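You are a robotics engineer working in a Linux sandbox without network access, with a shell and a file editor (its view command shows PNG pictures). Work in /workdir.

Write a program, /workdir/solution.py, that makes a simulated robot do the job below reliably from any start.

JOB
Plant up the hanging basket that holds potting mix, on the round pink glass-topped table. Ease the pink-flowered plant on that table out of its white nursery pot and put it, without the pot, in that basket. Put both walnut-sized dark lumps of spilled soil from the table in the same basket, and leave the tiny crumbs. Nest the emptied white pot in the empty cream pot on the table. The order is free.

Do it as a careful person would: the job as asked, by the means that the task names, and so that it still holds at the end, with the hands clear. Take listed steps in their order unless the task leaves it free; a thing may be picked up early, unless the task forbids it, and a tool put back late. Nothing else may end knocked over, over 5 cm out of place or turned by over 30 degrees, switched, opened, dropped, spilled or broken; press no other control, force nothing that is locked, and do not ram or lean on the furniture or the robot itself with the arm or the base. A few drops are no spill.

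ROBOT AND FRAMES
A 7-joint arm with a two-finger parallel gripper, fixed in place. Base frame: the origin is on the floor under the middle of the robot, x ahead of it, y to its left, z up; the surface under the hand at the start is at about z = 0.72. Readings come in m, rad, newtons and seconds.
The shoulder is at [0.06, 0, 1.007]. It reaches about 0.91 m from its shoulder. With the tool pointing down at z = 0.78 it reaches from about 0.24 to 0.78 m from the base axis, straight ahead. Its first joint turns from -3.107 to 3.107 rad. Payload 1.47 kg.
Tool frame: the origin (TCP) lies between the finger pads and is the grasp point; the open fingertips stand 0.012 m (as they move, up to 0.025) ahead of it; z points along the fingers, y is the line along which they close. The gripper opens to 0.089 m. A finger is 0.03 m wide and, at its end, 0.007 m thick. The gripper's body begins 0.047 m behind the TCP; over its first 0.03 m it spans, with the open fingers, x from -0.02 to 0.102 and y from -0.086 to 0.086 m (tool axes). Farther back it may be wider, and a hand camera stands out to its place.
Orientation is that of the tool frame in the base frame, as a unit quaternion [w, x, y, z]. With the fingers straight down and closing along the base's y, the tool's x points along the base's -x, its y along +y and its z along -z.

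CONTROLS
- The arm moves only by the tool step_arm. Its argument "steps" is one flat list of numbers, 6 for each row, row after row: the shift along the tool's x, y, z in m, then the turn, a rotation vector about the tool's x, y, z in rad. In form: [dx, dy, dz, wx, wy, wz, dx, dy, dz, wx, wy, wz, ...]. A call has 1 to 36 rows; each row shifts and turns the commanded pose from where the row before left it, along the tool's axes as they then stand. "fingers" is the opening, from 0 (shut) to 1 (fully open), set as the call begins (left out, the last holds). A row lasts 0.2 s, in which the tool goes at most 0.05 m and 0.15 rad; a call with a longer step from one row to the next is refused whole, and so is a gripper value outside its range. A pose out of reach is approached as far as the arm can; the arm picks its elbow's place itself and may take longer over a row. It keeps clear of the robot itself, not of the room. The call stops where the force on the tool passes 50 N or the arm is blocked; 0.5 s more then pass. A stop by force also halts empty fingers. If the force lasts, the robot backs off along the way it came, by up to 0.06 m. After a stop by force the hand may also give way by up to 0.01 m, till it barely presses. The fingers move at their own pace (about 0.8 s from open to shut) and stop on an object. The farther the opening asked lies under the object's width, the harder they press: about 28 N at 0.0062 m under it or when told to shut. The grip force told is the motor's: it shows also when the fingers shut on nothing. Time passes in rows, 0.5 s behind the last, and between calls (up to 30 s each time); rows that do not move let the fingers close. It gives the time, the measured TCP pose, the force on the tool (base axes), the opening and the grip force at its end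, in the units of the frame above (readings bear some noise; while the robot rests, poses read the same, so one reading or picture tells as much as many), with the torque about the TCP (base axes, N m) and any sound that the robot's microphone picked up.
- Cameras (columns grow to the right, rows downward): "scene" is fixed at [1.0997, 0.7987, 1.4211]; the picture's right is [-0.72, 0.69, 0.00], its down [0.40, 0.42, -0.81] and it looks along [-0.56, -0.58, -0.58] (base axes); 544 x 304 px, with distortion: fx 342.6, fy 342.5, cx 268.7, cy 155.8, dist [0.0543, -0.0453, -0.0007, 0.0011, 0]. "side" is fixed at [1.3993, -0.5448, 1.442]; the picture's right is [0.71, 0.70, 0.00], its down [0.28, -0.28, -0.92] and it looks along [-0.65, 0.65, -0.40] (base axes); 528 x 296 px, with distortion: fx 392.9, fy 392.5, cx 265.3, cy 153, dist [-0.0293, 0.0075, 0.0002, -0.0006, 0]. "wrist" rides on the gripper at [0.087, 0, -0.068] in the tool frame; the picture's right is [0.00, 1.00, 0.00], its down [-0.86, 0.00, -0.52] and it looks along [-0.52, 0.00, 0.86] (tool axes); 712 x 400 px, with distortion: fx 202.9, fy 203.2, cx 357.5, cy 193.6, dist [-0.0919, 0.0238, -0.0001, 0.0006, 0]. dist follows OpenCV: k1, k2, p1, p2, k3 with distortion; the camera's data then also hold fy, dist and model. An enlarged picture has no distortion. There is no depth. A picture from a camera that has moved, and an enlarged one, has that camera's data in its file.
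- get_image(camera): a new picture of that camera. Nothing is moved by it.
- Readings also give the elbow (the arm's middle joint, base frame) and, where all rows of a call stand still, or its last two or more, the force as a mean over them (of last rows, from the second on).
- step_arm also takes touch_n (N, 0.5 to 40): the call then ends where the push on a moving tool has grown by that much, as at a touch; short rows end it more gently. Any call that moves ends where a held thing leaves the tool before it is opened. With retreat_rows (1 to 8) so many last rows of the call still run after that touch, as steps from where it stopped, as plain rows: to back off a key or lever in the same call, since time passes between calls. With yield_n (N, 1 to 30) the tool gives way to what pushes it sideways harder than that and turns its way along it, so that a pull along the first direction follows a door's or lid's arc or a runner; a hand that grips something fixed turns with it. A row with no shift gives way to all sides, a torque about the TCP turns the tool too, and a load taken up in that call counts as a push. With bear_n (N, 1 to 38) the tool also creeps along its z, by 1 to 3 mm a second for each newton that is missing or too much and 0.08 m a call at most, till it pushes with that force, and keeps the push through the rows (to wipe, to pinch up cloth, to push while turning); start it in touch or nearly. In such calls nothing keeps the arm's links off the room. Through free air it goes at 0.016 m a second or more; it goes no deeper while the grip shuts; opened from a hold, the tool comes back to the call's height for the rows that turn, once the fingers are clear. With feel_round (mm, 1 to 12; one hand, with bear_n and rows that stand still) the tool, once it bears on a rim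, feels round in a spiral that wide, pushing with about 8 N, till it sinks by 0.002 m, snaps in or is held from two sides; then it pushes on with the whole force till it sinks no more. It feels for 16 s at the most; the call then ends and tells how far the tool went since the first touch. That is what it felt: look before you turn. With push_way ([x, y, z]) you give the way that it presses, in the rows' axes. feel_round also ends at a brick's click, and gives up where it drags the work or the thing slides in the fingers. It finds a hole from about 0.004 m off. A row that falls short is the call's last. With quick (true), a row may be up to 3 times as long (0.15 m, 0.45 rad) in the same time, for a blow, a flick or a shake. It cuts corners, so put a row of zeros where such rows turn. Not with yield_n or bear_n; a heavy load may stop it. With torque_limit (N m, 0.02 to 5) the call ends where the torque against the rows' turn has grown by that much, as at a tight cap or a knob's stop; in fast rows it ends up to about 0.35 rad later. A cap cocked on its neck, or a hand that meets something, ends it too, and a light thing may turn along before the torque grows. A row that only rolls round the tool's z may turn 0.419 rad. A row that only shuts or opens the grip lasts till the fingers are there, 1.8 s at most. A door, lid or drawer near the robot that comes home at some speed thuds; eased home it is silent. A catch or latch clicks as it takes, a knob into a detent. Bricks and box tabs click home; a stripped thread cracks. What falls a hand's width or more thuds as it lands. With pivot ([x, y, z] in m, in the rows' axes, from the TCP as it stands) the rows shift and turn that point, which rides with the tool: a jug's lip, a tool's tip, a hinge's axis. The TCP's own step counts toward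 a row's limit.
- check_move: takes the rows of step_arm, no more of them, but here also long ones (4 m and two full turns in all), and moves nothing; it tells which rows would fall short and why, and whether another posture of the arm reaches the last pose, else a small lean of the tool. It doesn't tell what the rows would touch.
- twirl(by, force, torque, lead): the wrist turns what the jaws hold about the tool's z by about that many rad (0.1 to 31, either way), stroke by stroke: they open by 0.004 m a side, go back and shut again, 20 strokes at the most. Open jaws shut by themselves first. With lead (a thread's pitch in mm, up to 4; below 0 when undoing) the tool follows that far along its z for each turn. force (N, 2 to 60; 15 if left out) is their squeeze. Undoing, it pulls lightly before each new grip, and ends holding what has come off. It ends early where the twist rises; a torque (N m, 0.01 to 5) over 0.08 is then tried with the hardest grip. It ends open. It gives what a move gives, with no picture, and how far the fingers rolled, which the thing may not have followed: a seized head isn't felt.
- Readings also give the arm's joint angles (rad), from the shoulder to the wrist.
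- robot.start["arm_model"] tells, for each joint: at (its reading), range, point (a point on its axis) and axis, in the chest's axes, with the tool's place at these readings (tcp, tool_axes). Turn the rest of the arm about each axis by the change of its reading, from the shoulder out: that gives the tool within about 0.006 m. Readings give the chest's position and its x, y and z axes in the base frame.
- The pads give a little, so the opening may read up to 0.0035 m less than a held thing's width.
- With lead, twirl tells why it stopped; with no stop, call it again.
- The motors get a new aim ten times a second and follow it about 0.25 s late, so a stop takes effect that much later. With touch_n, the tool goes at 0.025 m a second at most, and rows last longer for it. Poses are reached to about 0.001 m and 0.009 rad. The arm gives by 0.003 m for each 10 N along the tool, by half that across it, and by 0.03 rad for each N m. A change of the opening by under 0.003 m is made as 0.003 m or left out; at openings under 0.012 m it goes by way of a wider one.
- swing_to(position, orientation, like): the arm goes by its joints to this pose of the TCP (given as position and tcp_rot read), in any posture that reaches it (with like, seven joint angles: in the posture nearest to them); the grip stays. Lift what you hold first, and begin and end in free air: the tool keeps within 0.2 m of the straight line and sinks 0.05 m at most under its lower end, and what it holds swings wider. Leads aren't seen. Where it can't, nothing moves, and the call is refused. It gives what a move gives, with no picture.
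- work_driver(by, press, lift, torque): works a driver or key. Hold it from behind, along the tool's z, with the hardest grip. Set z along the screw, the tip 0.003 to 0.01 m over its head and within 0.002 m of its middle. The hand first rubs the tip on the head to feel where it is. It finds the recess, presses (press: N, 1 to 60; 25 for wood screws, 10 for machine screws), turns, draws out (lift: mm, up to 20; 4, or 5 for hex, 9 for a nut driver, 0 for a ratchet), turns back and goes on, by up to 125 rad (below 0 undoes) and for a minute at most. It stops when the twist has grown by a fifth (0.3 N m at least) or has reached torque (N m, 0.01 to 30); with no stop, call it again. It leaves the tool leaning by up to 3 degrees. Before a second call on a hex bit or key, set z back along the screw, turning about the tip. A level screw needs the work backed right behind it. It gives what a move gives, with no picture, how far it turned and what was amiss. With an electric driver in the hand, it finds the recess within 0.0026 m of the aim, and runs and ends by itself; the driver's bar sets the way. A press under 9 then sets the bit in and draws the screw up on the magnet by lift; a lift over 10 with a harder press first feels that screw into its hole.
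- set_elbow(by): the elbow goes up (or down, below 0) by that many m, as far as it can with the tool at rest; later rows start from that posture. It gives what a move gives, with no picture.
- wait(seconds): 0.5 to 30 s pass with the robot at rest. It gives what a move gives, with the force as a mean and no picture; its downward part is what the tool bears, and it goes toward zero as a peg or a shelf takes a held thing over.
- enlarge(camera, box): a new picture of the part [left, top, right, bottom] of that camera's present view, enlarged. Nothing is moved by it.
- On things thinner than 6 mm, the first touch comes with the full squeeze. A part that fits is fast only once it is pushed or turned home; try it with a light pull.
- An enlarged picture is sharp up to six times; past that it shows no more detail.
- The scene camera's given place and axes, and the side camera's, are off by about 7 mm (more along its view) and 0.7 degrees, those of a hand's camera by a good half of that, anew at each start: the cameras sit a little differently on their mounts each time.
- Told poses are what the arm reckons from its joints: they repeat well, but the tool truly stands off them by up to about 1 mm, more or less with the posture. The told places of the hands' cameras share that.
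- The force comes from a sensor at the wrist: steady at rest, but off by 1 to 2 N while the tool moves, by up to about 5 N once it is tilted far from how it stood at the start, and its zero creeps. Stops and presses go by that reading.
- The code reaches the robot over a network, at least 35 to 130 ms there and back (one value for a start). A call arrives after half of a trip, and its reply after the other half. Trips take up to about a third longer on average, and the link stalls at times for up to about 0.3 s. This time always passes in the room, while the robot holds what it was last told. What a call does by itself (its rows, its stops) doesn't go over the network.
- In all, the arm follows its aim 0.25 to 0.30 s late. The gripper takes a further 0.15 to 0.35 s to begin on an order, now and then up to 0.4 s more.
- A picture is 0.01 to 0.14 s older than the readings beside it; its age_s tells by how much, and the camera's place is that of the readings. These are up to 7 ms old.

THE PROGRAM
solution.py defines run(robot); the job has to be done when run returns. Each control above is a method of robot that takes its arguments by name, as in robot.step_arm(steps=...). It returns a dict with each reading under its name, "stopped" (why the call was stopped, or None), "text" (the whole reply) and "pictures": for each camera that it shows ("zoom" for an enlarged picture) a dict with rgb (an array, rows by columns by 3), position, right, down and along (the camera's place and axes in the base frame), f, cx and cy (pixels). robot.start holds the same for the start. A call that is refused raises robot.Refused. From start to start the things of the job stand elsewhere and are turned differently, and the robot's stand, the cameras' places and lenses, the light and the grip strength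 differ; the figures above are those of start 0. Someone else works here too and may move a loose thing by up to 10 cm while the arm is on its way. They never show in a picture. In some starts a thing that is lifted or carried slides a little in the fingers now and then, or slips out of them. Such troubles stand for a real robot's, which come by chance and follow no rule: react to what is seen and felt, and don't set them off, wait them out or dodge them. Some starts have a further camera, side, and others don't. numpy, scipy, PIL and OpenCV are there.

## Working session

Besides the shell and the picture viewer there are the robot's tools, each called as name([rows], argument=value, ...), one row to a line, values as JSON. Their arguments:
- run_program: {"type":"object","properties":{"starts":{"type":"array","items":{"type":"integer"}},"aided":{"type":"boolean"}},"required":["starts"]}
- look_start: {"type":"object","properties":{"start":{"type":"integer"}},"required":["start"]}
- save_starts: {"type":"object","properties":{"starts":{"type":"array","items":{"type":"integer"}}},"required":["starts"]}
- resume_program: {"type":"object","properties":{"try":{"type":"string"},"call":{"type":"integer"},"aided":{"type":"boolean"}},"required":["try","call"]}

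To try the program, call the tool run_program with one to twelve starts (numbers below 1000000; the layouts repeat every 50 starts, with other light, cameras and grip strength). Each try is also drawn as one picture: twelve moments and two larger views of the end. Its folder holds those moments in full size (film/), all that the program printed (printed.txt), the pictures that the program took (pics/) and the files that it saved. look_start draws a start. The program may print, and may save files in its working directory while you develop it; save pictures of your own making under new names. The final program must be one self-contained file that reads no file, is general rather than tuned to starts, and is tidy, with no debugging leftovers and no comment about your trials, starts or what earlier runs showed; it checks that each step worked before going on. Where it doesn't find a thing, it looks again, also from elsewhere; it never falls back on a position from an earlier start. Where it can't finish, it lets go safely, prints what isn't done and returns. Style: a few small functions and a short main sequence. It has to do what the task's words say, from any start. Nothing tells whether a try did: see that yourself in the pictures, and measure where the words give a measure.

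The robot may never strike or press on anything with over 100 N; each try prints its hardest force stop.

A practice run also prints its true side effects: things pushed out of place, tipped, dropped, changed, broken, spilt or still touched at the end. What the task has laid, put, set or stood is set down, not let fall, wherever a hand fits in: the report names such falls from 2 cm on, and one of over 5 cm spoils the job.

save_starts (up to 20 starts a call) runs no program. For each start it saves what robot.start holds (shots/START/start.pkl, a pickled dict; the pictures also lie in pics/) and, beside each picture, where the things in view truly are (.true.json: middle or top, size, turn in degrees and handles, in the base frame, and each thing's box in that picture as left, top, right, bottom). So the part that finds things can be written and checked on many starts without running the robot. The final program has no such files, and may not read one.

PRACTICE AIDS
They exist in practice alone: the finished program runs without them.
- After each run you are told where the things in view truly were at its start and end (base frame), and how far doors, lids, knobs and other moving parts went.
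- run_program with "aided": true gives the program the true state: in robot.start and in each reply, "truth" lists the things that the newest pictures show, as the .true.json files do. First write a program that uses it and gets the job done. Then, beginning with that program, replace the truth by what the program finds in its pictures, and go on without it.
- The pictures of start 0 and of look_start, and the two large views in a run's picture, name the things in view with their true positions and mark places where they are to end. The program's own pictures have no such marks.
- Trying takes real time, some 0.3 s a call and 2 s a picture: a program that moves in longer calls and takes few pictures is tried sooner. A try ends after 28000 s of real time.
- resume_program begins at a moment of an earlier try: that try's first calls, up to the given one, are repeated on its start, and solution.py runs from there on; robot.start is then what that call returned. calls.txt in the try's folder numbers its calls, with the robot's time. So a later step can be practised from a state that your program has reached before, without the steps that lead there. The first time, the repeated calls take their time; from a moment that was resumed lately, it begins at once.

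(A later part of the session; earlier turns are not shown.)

```bash
cd /workdir && wc -l src/*.py && cat src/a_core.py
```

```text
  296 src/a_core.py
   47 src/b_truth.py
  235 src/b_view.py
  586 src/c_task.py
  118 src/d_debug.py
    7 src/e_params.py
    1 src/p0.py
   11 src/p1.py
   24 src/p2.py
   25 src/p3.py
   18 src/p4.py
   26 src/p5.py
   43 src/p6.py
   10 src/p7.py
   13 src/p8.py
   18 src/p9.py
 1478 total
"""Plant up the hanging basket.

The foliage gives the fingers no hold, so the plant is unpotted as a gardener would: the pot is
tipped over the table and drawn off the root ball, which is then lifted by its sides.
"""
from contextlib import suppress
from itertools import product

import cv2
import numpy as np
from scipy.spatial.transform import Rotation, Slerp

UP = np.array([0.0, 0.0, 1.0])
TABLE = 0.72
OPEN = 0.089
POT_FOOT, POT_RIM, POT_HEIGHT = 0.0375, 0.0535, 0.122
BALL_FOOT, BALL_TOP, BALL_HEIGHT = 0.033, 0.0455, 0.105
BASKET_RIM, BASKET_HEIGHT = 0.187, 0.155
GLASS, TABLE_RIM = 0.29, 0.306
LYING, POT_LYING, NESTED = 69, 82.5, 0.036
TRAVEL = 1.07


class Setback(Exception):
    """A step did not work; it can be tried again after a new look."""


class Slip(Setback):
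    """The held thing has left the fingers."""


# ---------------------------------------------------------------- geometry (angles in degrees)

def unit(v):
    return v / np.linalg.norm(v)


def heading(azimuth):
    return np.array([np.cos(np.radians(azimuth)), np.sin(np.radians(azimuth)), 0.0])


def azimuth_of(v):
    return np.degrees(np.arctan2(v[1], v[0]))


def wrapped(angle):
    return (angle + 180) % 360 - 180


def turn(axis, angle):
    return Rotation.from_rotvec(np.radians(angle) * np.asarray(axis, float)).as_matrix()


def at_height(p, z):
    return np.array([p[0], p[1], z])


def apart(a, b):
    return np.hypot(a[0] - b[0], a[1] - b[1])


def above(place):
    """The nearest point to a place that the arm reaches with ease at the height of travel."""
    radius = np.hypot(place[0], place[1])
    return at_height(np.asarray(place) * np.clip(radius, 0.34, 0.66) / radius, TRAVEL)


def tool(azimuth, pitch=0.0, roll=0.0):
    """Fingers down, then raised by pitch towards the azimuth; the camera is behind or below."""
    return turn(UP, azimuth) @ turn([0, 1, 0], 180 - pitch) @ turn(UP, roll)


def leaning(azimuth, tilt):
    """A thing's axes (forward, left, own up) when it is tipped towards the azimuth."""
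    return turn(UP, azimuth) @ turn([0, 1, 0], tilt)


def rotation_vector(matrix):
    return Rotation.from_matrix(matrix).as_rotvec()


# ---------------------------------------------------------------- arm

class Kinematics:
    def __init__(self, start):
        model = start["arm_model"]
        self.zero = np.array(model["at"])
        self.limits = np.array(model["range"])
        self.points = np.array(model["point"]) + start["chest position"]
        self.axes = np.array([unit(np.array(a)) for a in model["axis"]])
        self.tcp = np.array(model["tcp"]) + start["chest position"]
        self.frame = Rotation.from_quat(np.roll(start["tcp_rot"], -1)).as_matrix()

    def forward(self, joints):
        R, t, points, axes = np.eye(3), np.zeros(3), [], []
        turns = Rotation.from_rotvec(self.axes * (joints - self.zero)[:, None]).as_matrix()
        for step, point, axis in zip(turns, self.points, self.axes):
            points.append(R @ point + t)
            axes.append(R @ axis)
            t, R = t + R @ (point - step @ point), R @ step
        return R @ self.tcp + t, R @ self.frame, np.array(points), np.array(axes)

    def solve(self, joints, p, R, rounds):
        joints, ease = np.array(joints, float), np.array([1, 1, 0.3, 1, 1, 1, 1])
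        for _ in range(rounds):
            now, frame, points, axes = self.forward(joints)
            error = np.r_[p - now, 0.3 * rotation_vector(R @ frame.T)]
            J = np.vstack([np.cross(axes, now - points).T, 0.3 * axes.T]) * ease
            step = ease * (J.T @ np.linalg.solve(J @ J.T + 1e-4 * np.eye(6), error))
            joints += step * min(1, 0.4 / max(np.abs(step).max(), 1e-9))
        return joints, np.linalg.norm(error)

    def posture(self, p, R):
        """The joint angles of the elbow-up arm at the pose, and how far it stays off the pose."""
        joints = np.array([np.arctan2(p[1], p[0]), 0.4, 0, 1.7, 0, 1.05, 0])
        joints[6] = swing_and_twist(self.forward(joints)[1], R)[1]
        joints, error = self.solve(joints, p, R, 16)
        joints[6] = np.radians(wrapped(np.degrees(joints[6])))
        return joints, error

    def at_ease(self, p, R):
        """Whether the arm holds the pose with its elbow well bent."""
        joints, error = self.posture(p, R)
        return error < 0.002 and joints[3] > 0.75

    def reaches(self, p, R, obstacles):
        """Whether the arm holds the pose away from its stops, with its forearm clear of the obstacles."""
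        joints, error = self.posture(p, R)
        room = np.minimum(joints - self.limits[:, 0], self.limits[:, 1] - joints)
        _, _, points, axes = self.forward(joints)
        forearm = points[4] - np.outer([0, 0.07, 0.14], axes[4])
        return (error < 0.002 and room.min() > 0.25 and joints[3] > 0.75 and joints[5] > 0.2
                and least_gap(forearm, 0.055, obstacles) > 0)


def swing_and_twist(R0, R1):
    """The turn from R0 to R1 as a swing of the tool's z and a twist about it (rad)."""
    normal = np.cross(R0[:, 2], R1[:, 2])
    size = np.linalg.norm(normal)
    swing = normal / max(size, 1e-9) * np.arctan2(size, R0[:, 2] @ R1[:, 2])
    return swing, rotation_vector((Rotation.from_rotvec(swing).as_matrix() @ R0).T @ R1)[2]


class Arm:
    def __init__(self, robot):
        self.robot = robot
        self.kinematics = Kinematics(robot.start)
        self.aim = OPEN
        self.read(robot.start)

    def read(self, reply):
        self.p = np.array(reply["position"])
        self.R = Rotation.from_quat(np.roll(reply["tcp_rot"], -1)).as_matrix()
        self.joints = np.array(reply["joint angles"])
        self.force = np.array(reply["ft_force"])
        self.torque = np.array(reply["wrist_torque"])
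        self.width, self.squeeze = reply["grip_width"], reply["finger_force"]

    def way(self, poses, step, sweep):
        """Poses a short step apart, from here on; the wrist rolls the way that avoids its stop."""
        way, joints = [(self.p, self.R)], self.joints
        for p1, R1 in poses:
            p0, R0 = way[-1]
            swing, twist = swing_and_twist(R0, R1)

            def pose(s):
                swung = Rotation.from_rotvec(s * swing).as_matrix() @ R0
                return p0 + s * (p1 - p0), swung @ turn(UP, np.degrees(s * twist))

            for s in np.linspace(0, 1, 7)[1:]:
                joints, _ = self.kinematics.solve(joints, *pose(s), 2)
            if abs(joints[6]) > np.pi + 0.1 and abs(twist) > 0.3:
                other_way = 2 * np.pi * np.sign(joints[6])
                twist, joints[6] = twist - other_way, joints[6] - other_way
            angle = np.hypot(np.linalg.norm(swing), twist)
            count = int(np.ceil(max(np.linalg.norm(p1 - p0) / step, angle / sweep) - 1e-6))
            way += [pose(s) for s in np.linspace(0, 1, count + 1)[1:]]
        return way

    def off(self, pose):
        p, R = pose
        return np.linalg.norm(self.p - p) + 0.15 * np.linalg.norm(rotation_vector(self.R.T @ R))

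    def follow(self, poses, step=0.04, sweep=0.13, **options):
        """Move through the poses. Returns whether a touch that was asked for ended the move."""
        way = self.way(poses, step, sweep)
        while len(way) > 1:
            rows = [np.r_[Ra.T @ (pb - pa), rotation_vector(Ra.T @ Rb)]
                    for (pa, Ra), (pb, Rb) in zip(way[:36], way[1:37])]
            reply = self.robot.step_arm(steps=np.ravel(rows).tolist(), **options)
            self.read(reply)
            stop, done = reply["stopped"] or "", len(rows)
            if "touch_n" in options and "changed by" in stop:
                return True
            if "left the tool" in stop:
                self.rest()
                if not self.holds():
                    raise Slip("it slipped out of the fingers")
                nearest = min(range(done + 1), key=lambda k: self.off(way[k]))
                way = self.way(way[min(nearest + 1, len(way) - 1):], 1.1 * step, 1.1 * sweep)
            elif stop:
                raise Setback(stop)
            else:
                way = way[done:]
        if self.off(poses[-1]) > 0.02:
            raise Setback("the arm fell short")
        return False

    def go(self, p, R=None, **options):
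        return self.follow([(np.array(p), self.R if R is None else R)], **options)

    def lower(self, z, force):
        """Go straight down till something is felt, to the height z at most."""
        return self.go(at_height(self.p, z), step=0.004, touch_n=force)

    def grip(self, width):
        before, self.aim = self.width, width
        self.read(self.robot.step_arm(steps=[0.0] * 6, fingers=float(np.clip(width / OPEN, 0, 1))))
        if abs(self.width - before) < 0.0015 < abs(self.width - width):
            self.rest()

    def holds(self):
        return self.squeeze > 1.2 and self.width > 0.002

    def rest(self, seconds=0.5):
        self.read(self.robot.wait(seconds=seconds))

    def load(self):
        self.rest()
        return -self.force[2]

    def aloft(self, p, R):
        """The frame for the height of travel over a pose: its own, or with the fingers straight down."""
        if self.kinematics.at_ease(above(p), R):
            return R
        return Rotation.from_rotvec(swing_and_twist(R, tool(0))[0]).as_matrix() @ R

    def travel(self, p, R, opening):
        """With the hand empty: rise above everything on the table, swing over, and come down."""
        if self.p[2] < TRAVEL - 0.02:
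            self.go(above(self.p), self.aloft(self.p, self.R))
        over = self.aloft(p, R)
        try:
            self.read(self.robot.swing_to(position=above(p).tolist(),
                                          orientation=np.roll(Rotation.from_matrix(over).as_quat(), 1).tolist(),
                                          like=self.kinematics.posture(above(p), over)[0].tolist()))
        except self.robot.Refused:
            self.go(above(p), over)
        self.go(p, R, fingers=opening / OPEN)


# ---------------------------------------------------------------- room for the hand

def hand_balls(width):
    """Balls (x, y, z, radius in the tool frame) that cover the hand and its camera."""
    y = width / 2
    pairs = [(0, y, 0.003, 0.016), (0, y + 0.015, -0.03, 0.02), (0, 0.03 + 0.8 * y, -0.06, 0.021)]
    return np.array(pairs + [(x, -y, z, r) for x, y, z, r in pairs] + [
        (0, 0, -0.065, 0.03), (0, 0, -0.11, 0.055), (0, 0, -0.16, 0.055), (0, 0, -0.21, 0.055),
        (0.05, 0, -0.085, 0.018), (0.087, 0, -0.075, 0.022)])


def least_gap(points, radii, obstacles):
    """The least gap between balls and obstacles, which are rings: (middle, radii, heights over the table)."""
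    gap = np.inf
    for middle, inner, outer, low, high in obstacles:
        r, z = np.linalg.norm(points[..., :2] - middle[:2], axis=-1), points[..., 2] - TABLE
        out = np.array([np.maximum(inner - r if inner else -1, r - outer), np.maximum(low - z, z - high)])
        distance = np.linalg.norm(np.maximum(out, 0), axis=0) + np.minimum(out.max(axis=0), 0)
        gap = min(gap, (distance - radii).min())
    return gap


def clearance(poses, width, obstacles):
    """The least gap between the hand and the obstacles on the way through the poses."""
    knots, times = np.arange(len(poses)), np.linspace(0, len(poses) - 1, 6 * len(poses) - 5)
    places = np.array([np.interp(times, knots, along) for along in zip(*(p for p, _ in poses))]).T
    frames = Slerp(knots, Rotation.from_matrix([R for _, R in poses]))(times).as_matrix()
    balls = hand_balls(width)
    return least_gap(places[:, None] + balls[:, :3] @ frames.transpose(0, 2, 1), balls[:, 3], obstacles)


def best_way(arm, ways, width, obstacles, enough, in_hand=False):
    """Of (cost, poses) pairs, the reachable poses that best weigh cost against room (in mm)."""
    gaps = [clearance(poses, width, obstacles) for _, poses in ways]
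    ranks = [cost - 1000 * (min(gap, enough) + 3 * min(gap, 0)) for (cost, _), gap in zip(ways, gaps)]
    for k in np.argsort(ranks):
        poses = ways[k][1]
        if (in_hand or gaps[k] > -0.016) and all(arm.kinematics.reaches(*pose, obstacles) for pose in poses[:0:-1]):
            return poses
    raise Setback("there is no room for the hand")


def drawn_back(p, R, distance, straight):
    """The pose at a distance along a way out that runs straight back for a stretch and then up."""
    return p - min(distance, straight) * R[:, 2] + max(distance - straight, 0) * UP, R
```

```bash
cd /workdir && cat src/b_view.py
```

```text
# ---------------------------------------------------------------- pictures

def solid(*circles):
    """Points on circles (radius, height) about a thing's axis; their hull is its shape."""
    return np.array([radius * heading(angle) + height * UP
                     for radius, height in circles for angle in range(0, 360, 12)])


POT = solid((POT_FOOT, 0), (POT_RIM, POT_HEIGHT))
BALL = solid((BALL_FOOT + 0.002, 0.001), (BALL_TOP, BALL_HEIGHT - 0.002))
LEAVES = solid((0.11, 0.135), (0.115, 0.18), (0.07, 0.235))
CLOD = solid((0.012, -0.012), (0.018, -0.005), (0.018, 0.005), (0.012, 0.012))
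BASKET = solid((0.11, 0), (0.165, 0.08), (BASKET_RIM, BASKET_HEIGHT))


def placed(shape, foot, axes=np.eye(3)):
    return foot + shape @ axes.T


def ramp(values, middle, softness):
    return np.clip((values - middle) / softness, -1, 1)


def hand_parts(width):
    """Corner points, in the tool frame, of the parts of the hand that its camera sees."""
    y, tip = width / 2, 0.027 - 0.012 * (width / OPEN) ** 2
    boxes = [((y - 0.003, y + 0.013), (-0.03, tip)), ((y - 0.008, y + 0.034), (-0.07, tip - 0.038)),
             ((0, 0.08), (-0.08, -0.042))]
    return [np.array([(x, side * y, z) for x in (-0.02, 0.019) for y in ys for z in zs])
            for ys, zs in boxes for side in (1, -1)]


class View:
    """A picture with its camera. Its colours are kept as brightness, redness and yellowness."""

    def __init__(self, picture):
        self.origin = np.array(picture["position"])
        self.axes = np.array([picture["right"], picture["down"], picture["along"]])
        self.focal = np.array([picture["f"], picture.get("fy", picture["f"])])
        self.centre = np.array([picture["cx"], picture["cy"]])
        self.distortion = np.array(picture.get("dist", np.zeros(5)))
        self.size = picture["rgb"].shape[:2]
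        r, g, b = np.log(cv2.GaussianBlur(picture["rgb"].astype(np.float32), (0, 0), 1.2) + 8).transpose(2, 0, 1)
        self.colours = np.array([(r + g + b) / 3, r - g, g - b])
        self.pink = (r - g > 0.35) & (g - b < -0.08)

    def pixels(self, points):
        local = (points - self.origin) @ self.axes.T
        xy = local[..., :2] / np.maximum(local[..., 2:], 0.002)
        r2 = np.minimum((xy ** 2).sum(axis=-1, keepdims=True), ((self.centre / self.focal) ** 2).sum())
        k1, k2 = self.distortion[:2]
        return np.clip(self.centre + self.focal * xy * (1 + k1 * r2 + k2 * r2 ** 2), -9000, 9000)

    def sample(self, image, points):
        return cv2.remap(image.astype(np.float32), self.pixels(points).astype(np.float32), None, cv2.INTER_LINEAR)

    def outline(self, points):
        """The window of the picture that the hull of the points lies in, and its mask there."""
        hull = cv2.convexHull(np.round(16 * self.pixels(points)).astype(np.int32))[:, 0]
        low = np.clip(hull.min(axis=0) // 16, 0, np.array(self.size[::-1]) - 1)
        high = np.clip(hull.max(axis=0) // 16 + 2, low + 1, self.size[::-1])
        mask = cv2.fillConvexPoly(np.zeros((high - low)[::-1], np.uint8), hull - 16 * low, 1, shift=4)
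        return (slice(low[1], high[1]), slice(low[0], high[0])), mask.astype(bool)

    def region(self, hulls):
        covered = np.zeros(self.size, bool)
        for window, mask in map(self.outline, hulls):
            covered[window] |= mask
        return covered

    def classify(self, table, hand):
        """Maps of how much each pixel speaks for (1) or against (-1) pots, soil, leaves and basket."""
        camera = np.array([[self.focal[0], 0, self.centre[0]], [0, self.focal[1], self.centre[1]], [0, 0, 1]])
        grid = np.indices(self.size)[::-1].reshape(2, -1).T.astype(float)
        xy = cv2.undistortPoints(grid[:, None], camera, self.distortion)[:, 0]
        rays = (np.c_[xy, np.ones(len(xy))] @ self.axes).reshape(*self.size, 3)
        ground = self.origin + rays * (TABLE - self.origin[2]) / np.minimum(rays[..., 2:], -1e-3)
        reach = np.linalg.norm(ground - table, axis=2)
        free = ~self.region(hand)
        bright, red, yellow = self.colours
        grey = free & (reach < GLASS) & (np.abs(red - 0.06) < 0.15) & (np.abs(yellow) < 0.1)
        grey = grey if grey.sum() > 200 else free
        grey = grey & (yellow < np.percentile(yellow[grey], 10) + 0.04)
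        glass = grey & (np.abs(bright - np.percentile(bright[grey], 35)) < 0.25)
        bright, red, yellow = self.colours - np.median(self.colours[:, glass], axis=1)[:, None, None]
        green = (red < -0.12) & (yellow > 0.12)
        flowers = self.pink & (np.abs(reach - TABLE_RIM) > 0.03)
        plain = free & (cv2.dilate((green | flowers).astype(np.uint8), np.ones((3, 3))) == 0)
        pale = np.maximum(ramp(bright, 0.5, 0.2), np.minimum(ramp(bright, 0.1, 0.1), ramp(yellow, 0.1, 0.03)))
        floor = (reach > TABLE_RIM) & (yellow < 0.08) & (pale > 0)
        dull = (cv2.morphologyEx(bright, cv2.MORPH_OPEN, np.ones((9, 9))) < 0.55)
        self.maps = {
            "pot": np.where(self.pink, -1, pale) * (plain & ~floor),
            "clod": np.where(dull, ramp(yellow, 0.04, 0.025), -1) * (plain & (reach < TABLE_RIM + 0.02)),
            "ball": np.where(dull, np.minimum(ramp(yellow, 0.06, 0.03), ramp(red, 0, 0.03)), -1) * (plain & (bright > -0.5)),
            "leaves": np.where(green | flowers & (reach < GLASS), 1, -0.4 * ~self.pink) * free,
            "basket": np.where(bright < -0.3, 0, np.minimum(ramp(yellow, 0.1, 0.05), ramp(red, 0.06, 0.04))) * plain}
        return self


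class Evidence:
    """What some views say about one kind of thing, with other known things blanked out."""

    def __init__(self, views, kind, others=()):
        self.layers = [(view, view.maps[kind] * ~view.region(others)) for view in views]

    def votes(self, points):
        """The votes inside the outline of the points, and how many pixels that outline holds."""
        total, area = 0.0, 1
        for view, image in self.layers:
            window, mask = view.outline(points)
            total, area = total + image[window][mask].sum(), area + mask.sum()
        return total, area

    def score(self, points):
        return self.votes(points)[0]

    def share(self, points):
        return np.divide(*self.votes(points))


def climb(score, guesses, steps):
    """From the best of the guesses, step uphill with ever shorter steps."""
    best = np.array(max(guesses, key=score), float)
    value, steps = score(best), np.diag(steps)
    moves = [a + b for a in (*steps, *-steps) for b in (0 * a, *steps, *-steps) if a @ b == 0]
    for scale in 0.5 ** np.arange(5):
        for _ in range(20):
            top, move = max(((score(best + scale * move), move) for move in moves), key=lambda pair: pair[0])
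            if top <= value:
                break
            value, best = top, best + scale * move
    return best


def places_around(middle, radius, step):
    span = np.arange(-int(radius / step), int(radius / step) + 1) * step
    return [(middle[0] + x, middle[1] + y) for x in span for y in span if np.hypot(x, y) <= radius]


def flat_grid(middle, radius, step, z):
    span = np.arange(-radius, radius, step)
    x, y = np.meshgrid(middle[0] + span, middle[1] + span)
    return np.dstack([x, y, np.full_like(x, z)])


def ring_mean(image, inner, outer, step):
    """At each cell of a flat grid, the mean of the image over a ring round it."""
    span = np.arange(-int(outer / step), int(outer / step) + 1) * step
    distance = np.hypot(*np.meshgrid(span, span))
    ring = (inner <= distance) & (distance < outer)
    return cv2.filter2D(image, -1, ring / ring.sum())


def find_table(views):
    """The middle of the pink ring, and the share of the ring that was seen."""
    grid = flat_grid((0, 0), 1.2, 0.004, TABLE)
    pink = sum(view.sample(view.pink, grid) for view in views) / len(views)
    fit = sum(sign * ring_mean(pink, TABLE_RIM + a, TABLE_RIM + b, 0.004)
              for sign, a, b in ((1, -0.012, 0.012), (-0.5, -0.04, -0.02), (-0.5, 0.02, 0.04)))
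    return grid[np.unravel_index(fit.argmax(), fit.shape)], fit.max()


def find_upright(evidence, shape, middle, radius, z=TABLE):
    """The foot of the best fitting upright thing near the middle, and how well it fills its outline."""
    def points(place):
        return placed(shape, at_height(place, z))

    place = climb(lambda place: evidence.score(points(place)), places_around(middle, radius, 0.02), (0.008, 0.008))
    return at_height(place, z), evidence.share(points(place))


def find_clods(evidence, table):
    """The places of walnut-sized brown patches with bare glass round them, the clearest first."""
    grid = flat_grid(table, TABLE_RIM + 0.04, 0.002, TABLE + 0.015)
    layers = [view.sample(image, grid) for view, image in evidence.layers]
    say = np.maximum(sum(np.abs(layer) for layer in layers), 1)
    brown = sum(layers) / say
    inside = ring_mean(brown, 0, 0.015, 0.002)
    around = ring_mean(brown, 0.03, 0.04, 0.002)
    fit = np.where((inside > 0.45) & (around < -0.15), inside - around, 0)
    fit[np.linalg.norm(grid[..., :2] - table[:2], axis=2) > TABLE_RIM] = 0
    clods = []
    while fit.max() > 1.25:
        peak = grid[np.unravel_index(fit.argmax(), fit.shape)]
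        distance = np.linalg.norm(grid - peak, axis=2)
        clods.append(grid[(distance < 0.027) & (brown > 0)].mean(axis=0))
        fit[distance < 0.032] = 0
    return clods


def clod_outline(view, clod):
    """A lump's narrow and long widths and the azimuth of its length, from an enlarged view from above."""
    grid = flat_grid(clod, 0.05, 0.0007, clod[2])
    distance, yellow = np.linalg.norm(grid - clod, axis=2), cv2.blur(view.sample(view.colours[2], grid), (2, 2))
    edge = 0.25 * np.median(yellow[distance < 0.012]) + 0.75 * np.percentile(yellow[np.abs(distance - 0.04) < 0.005], 65)
    brown = cv2.morphologyEx(((yellow > edge) & (distance < 0.035)).astype(np.uint8), cv2.MORPH_OPEN, np.ones((4, 4)))
    patches = cv2.findContours(brown, cv2.RETR_EXTERNAL, cv2.CHAIN_APPROX_NONE)[0]
    patch = max(patches, key=cv2.contourArea, default=None)
    if patch is None or min(cv2.minAreaRect(patch)[1]) < 30:
        raise Setback("the lump is no longer there")
    points = grid[cv2.fillConvexPoly(0 * brown, cv2.convexHull(patch), 1) > 0]
    slant = (view.origin - clod)[:2] / (view.origin - clod)[2]
    spreads, ways = np.linalg.eigh(np.cov(points[:, :2].T) - 0.007 ** 2 * np.outer(slant, slant))
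    return 4 * np.sqrt(np.abs(spreads)), azimuth_of(ways[:, 1])


def find_lying(evidence, shape, tilt, middle, radius, azimuths=range(0, 360, 30)):
    """Foot and axes of the best fitting thing that lies tipped on the edge of its foot."""
    edge, height = np.hypot(*shape[0, :2]), shape[-1, 2]

    def pose(x, y, azimuth):
        axes = leaning(azimuth, tilt)
        return at_height((x, y) - height / 2 * axes[:2, 2], TABLE + edge * np.sin(np.radians(tilt))), axes

    def score(values):
        return evidence.score(placed(shape, *pose(*values)))

    places = places_around(middle, radius, 0.025)
    fits = [climb(score, [(*place, azimuth) for place in places], (0.008, 0.008, 8)) for azimuth in azimuths]
    foot, axes = pose(*max(fits, key=score))
    return foot, axes, evidence.share(placed(shape, foot, axes))


def find_branch(evidence, foot, axes):
    """The angle of the trailing branch round the lying plant, from the top towards its left."""
    def fullness(angle):
        side = turn(UP, -angle) @ [-0.1, 0, 0]
        return evidence.share(placed(side + solid((0.03, 0.05), (0.03, 0.085)), foot, axes))

    angles = np.arange(-120, 121, 5)
    shares = np.convolve([fullness(angle) for angle in angles], np.ones(5) / 5, "same")
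    return angles[shares.argmax()]
```

```bash
cd /workdir && cat src/c_task.py
```

```text
# ---------------------------------------------------------------- what is where

class Job:
    """The arm, and where the things were last seen. A thing's place is the middle of its foot."""

    def __init__(self, robot):
        self.robot, self.arm = robot, Arm(robot)
        self.table, _ = find_table([View(picture) for picture in robot.start["pictures"].values()])
        self.basket = self.ahead = self.lane = self.plant = self.branch = self.cream_home = self.fallen = None
        self.pots, self.clods, self.gathered = {}, [], 0

    def spot(self, distance, angle):
        """A place on the table, by its distance from the middle and its angle from the basket."""
        return self.table + distance * heading(self.ahead + angle)

    def hulls(self, *but):
        things = {"basket": [placed(1.03 * BASKET, self.basket)]}
        things.update({name: [placed(1.12 * POT, foot - 0.01 * UP)] for name, foot in self.pots.items()})
        if self.plant:
            things["plant"] = [placed(1.1 * BALL, *self.plant)]
        return [hull for name, hulls in things.items() if name not in but for hull in hulls]

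    def obstacles(self, *but):
        rings = [(self.basket, *ring) for ring in ((0.165, 0.192, 0.13, 0.157), (0.14, 0.175, 0.09, 0.13), (0, 0.15, 0, 0.06))]
        rings += [(foot, 0, *ring) for name, foot in self.pots.items() if name not in but
                  for ring in ((0.046, 0, 0.07), (POT_RIM, 0.07, POT_HEIGHT + foot[2] - TABLE))]
        rings += [(clod, 0, 0.022, 0, 0.03) for clod in self.clods]
        foot, axes = self.plant
        if axes[2, 2] < 0.8:
            return rings + [(foot + 0.17 * axes[:, 2], 0, 0.11, 0, 0.22), (foot + 0.055 * axes[:, 2], 0, 0.055, 0, 0.1)]
        return rings + [(foot, 0, radius, low + foot[2] - TABLE, high + foot[2] - TABLE)
                        for radius, low, high in ((0.085, 0.122, 0.25), (0.105, 0.135, 0.215), (0.125, 0.145, 0.18))]

    def view(self):
        self.arm.rest()
        picture = self.robot.get_image(camera="wrist")["pictures"]["wrist"]
        hand = [placed(part, self.arm.p, self.arm.R) for part in hand_parts(self.arm.width)]
        return View(picture).classify(self.table, hand)

    def close_view(self, view, place):
        column, row = np.clip(view.pixels(place), 36, np.array(view.size[::-1]) - 37).astype(int).tolist()
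        reply = self.robot.enlarge(camera="wrist", box=[column - 36, row - 36, column + 36, row + 36])
        return View(reply["pictures"]["zoom"])

    def sides(self, target):
        first = np.copysign(80, self.arm.joints[6])
        return azimuth_of(target) + np.array([first, -first, 180, 125, -125])

    def look(self, see, target, back, azimuths):
        """View the target from one side after another; tells whether `see` found what it looks for."""
        views = []
        for azimuth in azimuths:
            self.arm.travel(above(target - back * heading(azimuth)), tool(azimuth), OPEN)
            views.append(self.view())
            if len(views) > 1 and see(views[-2:]):
                return True
        return False

    def find(self, see, target, back=0.04, azimuths=None):
        if not self.look(see, target, back, self.sides(target) if azimuths is None else azimuths):
            raise Setback("it is not to be seen from any side")

    def see_table(self, views):
        self.table, ring = find_table(views)
        self.pots, self.plant = {}, None
        if ring < 0.1 or not self.see_basket(views):
            return False
        self.ahead = azimuth_of(self.basket - self.table)
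        return self.see_potted(views) and self.see_pot(views, "cream", self.table, GLASS)

    def see_basket(self, views):
        foot, share = find_upright(Evidence(views, "basket"), BASKET, self.table, 0.26)
        if share < 0.12 or apart(foot, self.table) > GLASS:
            return False
        self.basket, self.lane = foot, azimuth_of(foot) + 42
        return True

    def see_potted(self, views):
        foot, share = find_upright(Evidence(views, "leaves", self.hulls("white", "plant")), LEAVES, self.table, GLASS)
        if share < 0.25:
            return False
        if not self.see_pot(views, "white", foot, 0.03, 0.025):
            self.pots["white"] = foot
        self.plant = (self.pots["white"], np.eye(3))
        return True

    def see_pot(self, views, name, near, radius, least=0.25):
        others = self.hulls(name, *(["plant"] if self.plant and apart(self.plant[0], near) < 0.04 else []))
        foot, share = find_upright(Evidence(views, "pot", others), POT, near, radius, near[2])
        if share > least:
            self.pots[name] = foot
        return share > least

    def see_clods(self, views):
        self.see_basket(views)
        self.see_potted(views)
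        self.see_pot(views, "cream", self.pots["cream"], 0.12)
        self.clods = find_clods(Evidence(views, "clod", self.hulls()), self.table)
        return bool(self.clods)

    def see_ball(self, views):
        foot, axes, share = find_lying(Evidence(views, "ball", self.hulls("plant")), BALL, LYING, self.table, GLASS)
        if share < 0.25:
            return False
        self.plant = (foot, axes)
        self.branch = find_branch(Evidence(views, "leaves"), foot, axes)
        return True

    def see_pots(self, views):
        """Find both empty pots; the white one may have fallen over."""
        self.see_basket(views)
        if not self.see_pot(views, "cream", self.pots["cream"], 0.12):
            return False
        evidence, near = Evidence(views, "pot", self.hulls("white")), self.pots["white"]
        foot, share = find_upright(evidence, POT, near, 0.2)
        *fallen, lying_share = find_lying(evidence, POT, POT_LYING, near, 0.2, range(0, 360, 45))
        self.fallen = fallen if evidence.score(placed(POT, *fallen)) > evidence.score(placed(POT, foot)) else None
        if (lying_share if self.fallen else share) < 0.25:
            return False
        self.pots["white"] = foot
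        return True

    def see_planted(self, views):
        foot, share = find_upright(Evidence(views, "leaves"), LEAVES, self.basket, 0.25, TABLE + 0.06)
        return share > 0.2 and apart(foot, self.basket) < BASKET_RIM


def stand_clear(job):
    """Set down whatever is held, let go of it, and draw the hand back."""
    arm = job.arm
    if arm.holds():
        with suppress(Setback):
            arm.lower(TABLE + 0.025, 2.5)
        arm.grip(arm.width + 0.015)
    if arm.p[2] < TRAVEL - 0.05:
        with suppress(Setback):
            arm.go(arm.p - 0.14 * arm.R[:, 2], step=0.012)


def survey(job):
    job.find(job.see_table, job.table, 0.15)
    return True


# ---------------------------------------------------------------- the lumps of soil

def measure_clod(job, clod):
    """A lump's place, the narrow and long widths of its firm core, and the azimuth of its length."""
    def merit(camera):
        sight = np.linspace(clod, camera, 12)[1:]
        return min(least_gap(sight, 0, job.obstacles()), 0.04) - 0.1 * apart(camera, clod)

    camera = max((at_height(place, TRAVEL + 0.07) for place in places_around(clod, 0.15, 0.03)), key=merit)
    azimuth = next(side for side in job.sides(clod) if (clod - camera) @ heading(side) > -0.035)
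    job.arm.travel(above(camera + 0.087 * heading(azimuth)), tool(azimuth), OPEN)
    view = job.view()
    seen = [c for c in find_clods(Evidence([view], "clod", job.hulls()), job.table) if apart(c, clod) < 0.02]
    clod = (clod + seen[0]) / 2 if seen else clod
    widths, length = clod_outline(job.close_view(view, clod), clod)
    return clod, np.interp(widths, (0.0335, 0.04, 0.0485, 0.0535), (0.0265, 0.0372, 0.039, 0.046)), length


def grasp_clod(job, clod):
    """Take a lump across its narrow way if the hand has room for that, or else across its length."""
    arm = job.arm
    clod, widths, length = measure_clod(job, clod)

    def way(quarter, askew, pitch, straight):
        reach = 0.024 * np.cos(np.radians(pitch)) + 0.013 * np.sin(np.radians(abs(pitch)))
        place, azimuth = at_height(clod, TABLE + 0.003 + reach), length + 90 * quarter + askew
        poses = [drawn_back(place, tool(azimuth, pitch), distance, straight) for distance in (0.2, 0.11, 0.06, 0.03, 0)]
        poses.insert(0, (above(poses[0][0]), tool(azimuth)))
        return 18 * (quarter % 2) + askew / 5 + abs(pitch) / 6 - 5 * straight, poses

    ways = [way(*choice) for choice in product(range(4), (5, 15, 25, 35), range(-56, 49, 8), (0.03, 0.11, 0.2))]
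    poses = best_way(arm, ways, 0.06, job.obstacles(), 0.01)
    place, R = poses[-1]
    arm.travel(*poses[0], 0.062)
    arm.follow(poses[1:4])
    if Evidence([job.view()], "clod", job.hulls()).share(placed(CLOD, clod)) < -0.2:
        failure = "the lump is no longer there"
    elif arm.follow(poses[4:], step=0.005, touch_n=3) and arm.p[2] > place[2] + 0.005:
        failure = "something is under the fingers"
    elif close_on_clod(arm, widths[int(abs(R[:, 1] @ heading(length)) > 0.7)]):
        return
    else:
        failure = "missed the lump"
    arm.grip(0.055)
    arm.follow([pose for pose in poses[::-1] if pose[0][2] > arm.p[2] + 0.005])
    raise Setback(failure)


def close_on_clod(arm, width):
    """Jaws that stop just short of their aim jolt a lump apart, so the aim lies well under its width."""
    arm.grip(width + 0.007)
    opening = width - 0.0052
    while opening > 0.015:
        arm.grip(opening)
        short = arm.width - opening
        if short > 0.002 and arm.squeeze > 3:
            return True
        opening -= 0.0032 if arm.squeeze > 0.9 else 0.0045
    return False


def carry_clod(job, angle):
    """Carry the lump low to the basket, in one sweep over its rim, and down onto the mix."""
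    arm, place = job.arm, job.basket + 0.092 * heading(job.lane + angle)
    start, R, azimuth = arm.p + 0.006 * UP, arm.R, azimuth_of(-arm.R[:, 0])

    def way_over(straight, share, gate, z, slant, by):
        back = start - straight * R[:, 2]
        low, gate = at_height(back, max(back[2], TABLE + 0.06)), at_height(job.spot(*gate), z)
        near = low + share * at_height(job.spot(0.12, 222) - low, 0)
        top = at_height(near + slant * (gate - near), z)
        poses = [(p, R) for p in (start, back, low, near, top)] + [(gate, tool(azimuth + by))]
        return 20 * straight - 3 * share + 40 * z + 10 * apart(gate, job.table) - slant + abs(by) / 30, poses

    def way_in(azimuth, lean):
        R = turn(heading(azimuth_of(place) - 90), lean) @ tool(azimuth)
        poses = [over[-1]] + [(at_height(place, z), R) for z in (0.92, 0.88, 0.825)]
        return lean / 10 + np.linalg.norm(rotation_vector(over[-1][1].T @ R)) / 2, poses

    choices = product((0.024, 0.11, 0.2), (0, 0.3, 0.6, 1), ((0.05, 240), (0.12, 260)), (0.925, 1.01),
                      (0, 0.5), (0, 45, -45))
    over = best_way(arm, [way_over(*choice) for choice in choices], 0.04, job.obstacles(), 0.012, True)
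    choices = product(range(0, 360, 15), range(0, 33, 8))
    down = best_way(arm, [way_in(*choice) for choice in choices], 0.055, job.obstacles(), 0.008, True)
    low = sum(p[2] < TABLE + 0.07 for p, _ in over)
    arm.follow(over[:low], step=0.015)
    arm.follow(over[low:] + down[1:-1], step=0.04, sweep=0.14)
    if not arm.holds():
        raise Slip("the fingers are empty")
    for _ in range(2):
        arm.lower(0.8, 1.2)
        arm.rest(1)
    arm.grip(arm.width + 0.01)
    arm.go(*down[1])


def gather_clod(job):
    sides = job.sides(job.table)
    if not job.look(job.see_clods, job.table, 0.15, sides if job.gathered < 2 else sides[:2]):
        return job.gathered >= 2
    clearest = job.clods[:max(1, 2 - job.gathered)]
    grasp_clod(job, job.clods.pop(np.argmax([apart(clod, job.pots["white"]) for clod in clearest])))
    try:
        carry_clod(job, 84 + 36 * (job.gathered % 2))
    except Slip:
        if apart(job.arm.p, job.basket) > 0.16:
            raise
    job.gathered += 1
    return False


# ---------------------------------------------------------------- unpotting

def side_grasp(forward, up, dip, roll, azimuth=0):
    """A grasp from the side, as the place and frame of the tool in the thing's own axes."""
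    return forward * heading(azimuth) + up * UP, tool(azimuth, 90 - dip, roll)


def held(place, axes, grasp, point=(0, 0)):
    """The tool pose that brings a point (forward, up) of a held thing with these axes to a place."""
    offset, frame = grasp
    return place + axes @ (offset - [point[0], 0, point[1]]), axes @ frame


def slew_to_reach(arm, pose_at, most):
    """By how much the hand's heading has to be turned to the right for a pose to be in easy reach."""
    return next((slew for slew in range(0, most, 5) if arm.kinematics.at_ease(*pose_at(slew))), most)


def grasp_potted(job):
    """Come in under the leaves, rolled so that the camera passes them, and take the pot's sides."""
    arm = job.arm
    slew = slew_to_reach(arm, lambda by: held(job.pots["white"], np.eye(3),
                                              side_grasp(-0.15, 0.068, 17, 230, job.ahead + 74.6 - by)), 25)
    azimuth = job.ahead + 74.6 - slew

    def pose(back, rise, dip, roll=0):
        return job.pots["white"] - back * heading(azimuth) + (0.038 + rise) * UP, tool(azimuth, 90 - dip, 180 + roll)

    def see_again(within):
        before = job.pots["white"]
        if not job.see_pot([job.view()], "white", before, 0.02, 0.2) or apart(before, job.pots["white"]) > within:
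            arm.follow([pose(0.15, 0.03, 17, 50), pose(0.19, 0.12, 35, 25)], step=0.02)
            raise Setback("the plant is no longer there")

    arm.travel(*pose(0.19, 0.29, 90), 0)
    arm.follow([pose(0.19, 0.12, 35, 25), pose(0.15, 0.03, 17, 50)])
    see_again(0.03)
    arm.follow([pose(0.15, 0.03, 17, 50), pose(0.075, 0.005, 17, 50), pose(0.075, 0, 12)], step=0.02, sweep=0.08)
    see_again(0.012)
    arm.grip(OPEN)
    arm.go(*pose(0.03, 0, 12), step=0.004)
    arm.go(*pose(-0.01, 0, 12), step=0.0012)
    arm.grip(0.078)
    if not arm.holds():
        raise Setback("missed the pot")
    arm.go(arm.p + 0.02 * UP, step=0.01)
    return HAND - slew


def pour(job, hand, steeper):
    """Tip the pot till the leaves lie on the table, and draw it back off the root ball."""
    arm = job.arm
    grasp = side_grasp(-0.006, 0.036, 7.5, 180, hand)
    spot, azimuth = job.spot(0.267, 178.5), job.ahead + 9.6

    def tipped(s):
        return held(spot + 0.02 * UP, leaning(azimuth + 30 * (1 - s), 5 + 53 * s), grasp, (POT_FOOT, 0))

    arm.go(*tipped(0), step=0.02, sweep=0.08)
    arm.follow([tipped(s) for s in np.linspace(0, 1, 9)[1:]])
    for along, rise, tilt in POUR:
        mouth = spot + along * heading(azimuth) + rise * UP
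        arm.go(*held(mouth, leaning(azimuth, tilt + steeper), grasp, (POT_RIM, POT_HEIGHT)), step=0.004, sweep=0.04)
        if arm.squeeze < 7 and arm.aim > 0.07:
            arm.grip(arm.aim - 0.0032)
    arm.go(*held(job.spot(*STAND) + 0.15 * heading(azimuth + 170) + 0.07 * UP,
                 leaning(azimuth + 10, 55) @ turn(UP, 0.7 * hand), side_grasp(-0.008, 0.04, 8, 180)))


def stand_heading(job):
    def pose_at(slew):
        return held(job.spot(*STAND), np.eye(3), side_grasp(-0.1, 0.032, 18, 180, job.ahead + 44.6 - slew))

    return job.ahead + 44.6 - slew_to_reach(job.arm, pose_at, 40)


def right_pot(job):
    """Bring the pot upright, just over a free place beside the plant."""
    grasp = side_grasp(-0.008, 0.04, 8, 180)
    spot, azimuth = job.spot(*STAND), stand_heading(job)
    job.arm.follow([held(spot - 0.03 * heading(azimuth) + 0.03 * UP, leaning(azimuth, 4), grasp),
                    held(spot + 0.02 * UP, leaning(azimuth, 4), grasp)])


def stand_pot(job):
    arm, azimuth = job.arm, stand_heading(job)
    if arm.lower(arm.p[2] - 0.035, 2) and arm.p[2] > TABLE + 0.046:
        arm.lower(TABLE + 0.04, 10)
    arm.grip(OPEN)
    start, R, u = arm.p, tool(azimuth, 72, 180), heading(azimuth)
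    job.pots["white"] = job.spot(*STAND)
    arm.go(start - 0.008 * u - 0.008 * UP, R, step=0.004)
    arm.go(start - 0.09 * u - 0.008 * UP, R, step=0.008)
    arm.go(start - 0.12 * u + 0.2 * UP, tool(azimuth, 30, 180))


def pick_up_fallen(job):
    """Straddle the narrow end of the fallen pot, take it farther up, and stand it again."""
    arm, azimuth = job.arm, stand_heading(job)
    poses = [held(*job.fallen, side_grasp(forward, up, 8, 180))
             for forward, up in ((-0.16, 0.003), (-0.06, 0.003), (-0.008, 0.003), (-0.008, 0.04))]
    arm.travel(*poses[0], OPEN)
    arm.go(*poses[1])
    if arm.go(*poses[2], step=0.005, touch_n=3):
        raise Setback("the fingers met the pot")
    arm.go(*poses[3], step=0.004)
    arm.grip(0.079)
    if not arm.holds():
        raise Setback("missed the fallen pot")
    arm.go(at_height(arm.p, 0.97), step=0.02)
    arm.go(at_height(job.spot(*STAND) - 0.06 * heading(azimuth), 0.97), tool(azimuth, 0, 180))
    arm.go(arm.p - 0.06 * UP, tool(azimuth, 70, 180))
    right_pot(job)
    stand_pot(job)


def unpot(job):
    if job.plant[1][2, 2] < 0.8 and job.look(job.see_ball, job.plant[0], 0.08, job.sides(job.plant[0])[:2]):
        return True
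    job.find(job.see_potted, job.table, 0.15)
    hand = grasp_potted(job)
    full = job.arm.load()
    job.plant = (job.spot(0.237, 177) + 0.03 * UP, leaning(job.ahead, LYING))
    for steeper in (0, 6, 12):
        pour(job, hand, steeper)
        right_pot(job)
        emptied = full - job.arm.load() > 1.7
        if emptied:
            break
    stand_pot(job)
    return emptied


# ---------------------------------------------------------------- moving empty pots

def rim_pose(foot, side, flip, rise):
    """The pinch on the wall of a pot at the given side, the pads parallel to the wall."""
    R = turn(heading(side + 90), 7) @ tool(side + 90 * flip)
    return foot + (POT_RIM - 0.0025) * heading(side) + (POT_HEIGHT - 0.002 + rise) * UP, R


def pinch_pot(job, name, target, lift, turns):
    """Pinch a pot's rim at a side where the hand has room all the way to the target."""
    arm, foot = job.arm, job.pots[name]

    def way(side, flip, other):
        poses = [rim_pose(foot, side, flip, rise) for rise in (0.16, 0.025, 0, lift + target[2] - foot[2])]
        poses += [rim_pose(target, other, flip, rise) for rise in (lift, 0)]
        return abs(other - side) / 30 + abs(wrapped(other - azimuth_of(-target))) / 60, poses

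    ways = [way(side, flip, side + by) for side in range(0, 360, 15) for flip in (1, -1) for by in turns]
    poses = best_way(arm, ways, 0.03, job.obstacles("white", "cream"), 0.025)
    arm.travel(*poses[0], 0.032)
    arm.go(*poses[1])
    if not job.see_pot([job.view()], name, foot, 0.02, 0.15) or apart(foot, job.pots[name]) > 0.015:
        raise Setback("the pot is no longer there")
    if arm.go(*poses[2], step=0.005, touch_n=4):
        raise Setback("the fingers met the rim")
    arm.grip(0.012)
    arm.grip(0)
    if not arm.holds():
        arm.grip(0.03)
        raise Setback("missed the rim")
    return poses[3:]


def release_pot(job, name, foot):
    job.arm.grip(0.02)
    job.arm.go(job.arm.p - 0.1 * job.arm.R[:, 2])
    job.pots[name] = foot


def shift_pot(job, name, target):
    """Move a pot, or two nested ones, just over the table without turning it."""
    arm = job.arm
    *poses, (home, _) = pinch_pot(job, name, target, 0.006, (0,))
    arm.follow(poses, step=0.012)
    arm.lower(home[2] - 0.008, 2)
    release_pot(job, name, target)


def make_room(job):
    """Move the cream pot aside if it stands where the plant is to be tipped out."""
    cream = job.pots["cream"]
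    job.find(lambda views: job.see_pot(views, "cream", cream, 0.2), cream)
    cream = job.pots["cream"]
    if apart(cream, job.spot(*STAND)) > 0.125 and apart(cream, job.spot(0.1, 180)) > 0.17:
        return True
    if job.cream_home is None:
        job.cream_home = cream
    shift_pot(job, "cream", job.spot(0.22, 251))
    return False


def put_back(job):
    if job.cream_home is None:
        return True
    job.find(lambda views: job.see_pot(views, "white", job.pots["white"], 0.12), job.pots["white"])
    if apart(job.pots["white"], job.cream_home) < 0.02:
        return True
    shift_pot(job, "white", job.cream_home + NESTED * UP)
    return False


def nest(job):
    arm = job.arm
    job.find(job.see_pots, (job.pots["white"] + job.pots["cream"]) / 2)
    if job.fallen:
        pick_up_fallen(job)
        return False
    foot, target = job.pots["white"], job.pots["cream"] + NESTED * UP
    lifted, over, (home, R) = pinch_pot(job, "white", target, 0.105, (0, 30, -30, 60, -60))
    arm.go(*lifted, step=0.025)
    arm.go(*over, step=0.025, sweep=0.1)
    if not arm.go(home + 0.04 * UP, R, step=0.015, touch_n=3):
        arm.lower(home[2] - 0.025, 3)
    if not arm.holds():
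        raise Slip("the fingers are empty")
    if abs(arm.p[2] - home[2]) > 0.012:
        arm.follow([over, lifted], step=0.025, sweep=0.1)
        arm.lower(TABLE + 0.1, 2)
        release_pot(job, "white", foot)
        raise Setback("the pot did not sink into the other")
    release_pot(job, "white", target)
    del job.pots["cream"]
    return True


# ---------------------------------------------------------------- planting

def grasp_ball(job):
    """Slide the open fingers along the lying root ball from its foot, leaning off the trailing branch."""
    arm = job.arm
    lean = -np.sign(job.branch) * np.clip(85 - abs(job.branch), 0, 38)

    def pose(forward, up):
        foot, axes = job.plant
        return held(foot, axes @ turn(UP, -lean), side_grasp(forward, up, DIP, 0))

    arm.travel(*pose(-0.11, 0.01), OPEN)
    foot, axes = job.plant
    evidence = Evidence([job.view()], "ball", job.hulls("plant"))
    seen, _, share = find_lying(evidence, BALL, LYING, foot + BALL_HEIGHT / 2 * axes[:, 2], 0, [azimuth_of(axes[:, 2])])
    if share < 0.4 or apart(seen, foot) > 0.015:
        raise Setback("the plant is no longer there")
    arm.go(*pose(-0.045, 0.012), step=0.015)
    arm.follow([pose(-0.005, 0.025), pose(-0.004, 0.045), pose(-0.004, GH + 0.008)], step=0.007)
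    for width in np.arange(0.0798, 0.06, -0.0032):
        arm.grip(width)
        if arm.squeeze > 13:
            return
    raise Setback("missed the root ball")


def bed_in(job):
    """Right the plant, carry it over the basket, and work its root ball into the mix."""
    arm, axis = job.arm, job.plant[1][:, 2]
    grasp = side_grasp(-0.004, GH, DIP, 0)
    spot = job.basket + OFF * heading(job.lane)

    def pose(place, z, lean, twist=0):
        return held(at_height(place, z), leaning(job.lane + twist, lean), grasp)

    start, R, hinge = arm.p, arm.R, unit(np.cross(axis, UP))
    back = -0.05 * heading(azimuth_of(axis))
    arm.follow([(start + 0.1 * s * UP + min(4 * s, 1) * back, turn(hinge, s * LYING) @ R)
                for s in np.linspace(0, 0.95, 16)[1:]])
    arm.go(*pose(arm.p, 0.905, 4), step=0.02)
    arm.go(*pose(spot, 0.905, 4), step=0.025)
    arm.go(*pose(spot, 0.85, 12), step=0.012, sweep=0.06)
    arm.rest()
    load = arm.force[2]
    for _ in range(2):
        arm.lower(pose(spot, 0.795, 12)[0][2], 3)
        arm.rest()
    z = arm.p[2] - pose(spot, 0, 12)[0][2]
    for lean in (12, 12, 11, 10, 8, 6):
        if z > 0.786 and arm.force[2] - load < 10:
            z -= 0.005
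        arm.follow([pose(spot, z, lean, twist) for twist in (7, -7, 0)], sweep=0.07)
    job.plant = (at_height(spot, z), np.eye(3))
    start = arm.p
    arm.grip(OPEN)
    for back, rise, dip in EXIT:
        arm.go(start - back * heading(job.lane) + rise * UP, tool(job.lane, 90 - dip), step=0.007, sweep=0.05)


def find_plant(job):
    """View the lying plant from behind its foot, where the leaves hide neither ball nor branch."""
    for _ in range(2):
        foot, axes = job.plant
        job.find(job.see_ball, foot, 0.08, azimuth_of(axes[:, 2]) + np.array([50, -50, 180, 110, -110]))
        if apart(foot, job.plant[0]) < 0.04 and axes[:, 2] @ job.plant[1][:, 2] > 0.95:
            break


def plant_up(job):
    find_plant(job)
    grasp_ball(job)
    bed_in(job)
    return job.look(job.see_planted, job.basket, 0.1, job.sides(job.basket))


# ---------------------------------------------------------------- the job

def persist(job, step, tries):
    """Run a step till it reports that it is done."""
    for _ in range(tries):
        try:
            if step(job):
                return True
        except Setback as why:
            print(f"{step.__name__}: {why}")
            stand_clear(job)
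    return False


def main(robot):
    job = Job(robot)
    found = persist(job, survey, 3)
    gathered = found and persist(job, gather_clod, 10)
    bare = found and persist(job, make_room, 4) and persist(job, unpot, 3)
    nested = bare and persist(job, nest, 5)
    planted = bare and persist(job, plant_up, 3)
    tidy = not nested or persist(job, put_back, 4)
    for done, part in ((gathered, "both lumps of soil in the basket"), (planted, "the plant in the basket"),
                       (nested, "the white pot in the cream pot"), (tidy, "the cream pot back in its place")):
        if not done:
            print("not done:", part)
```

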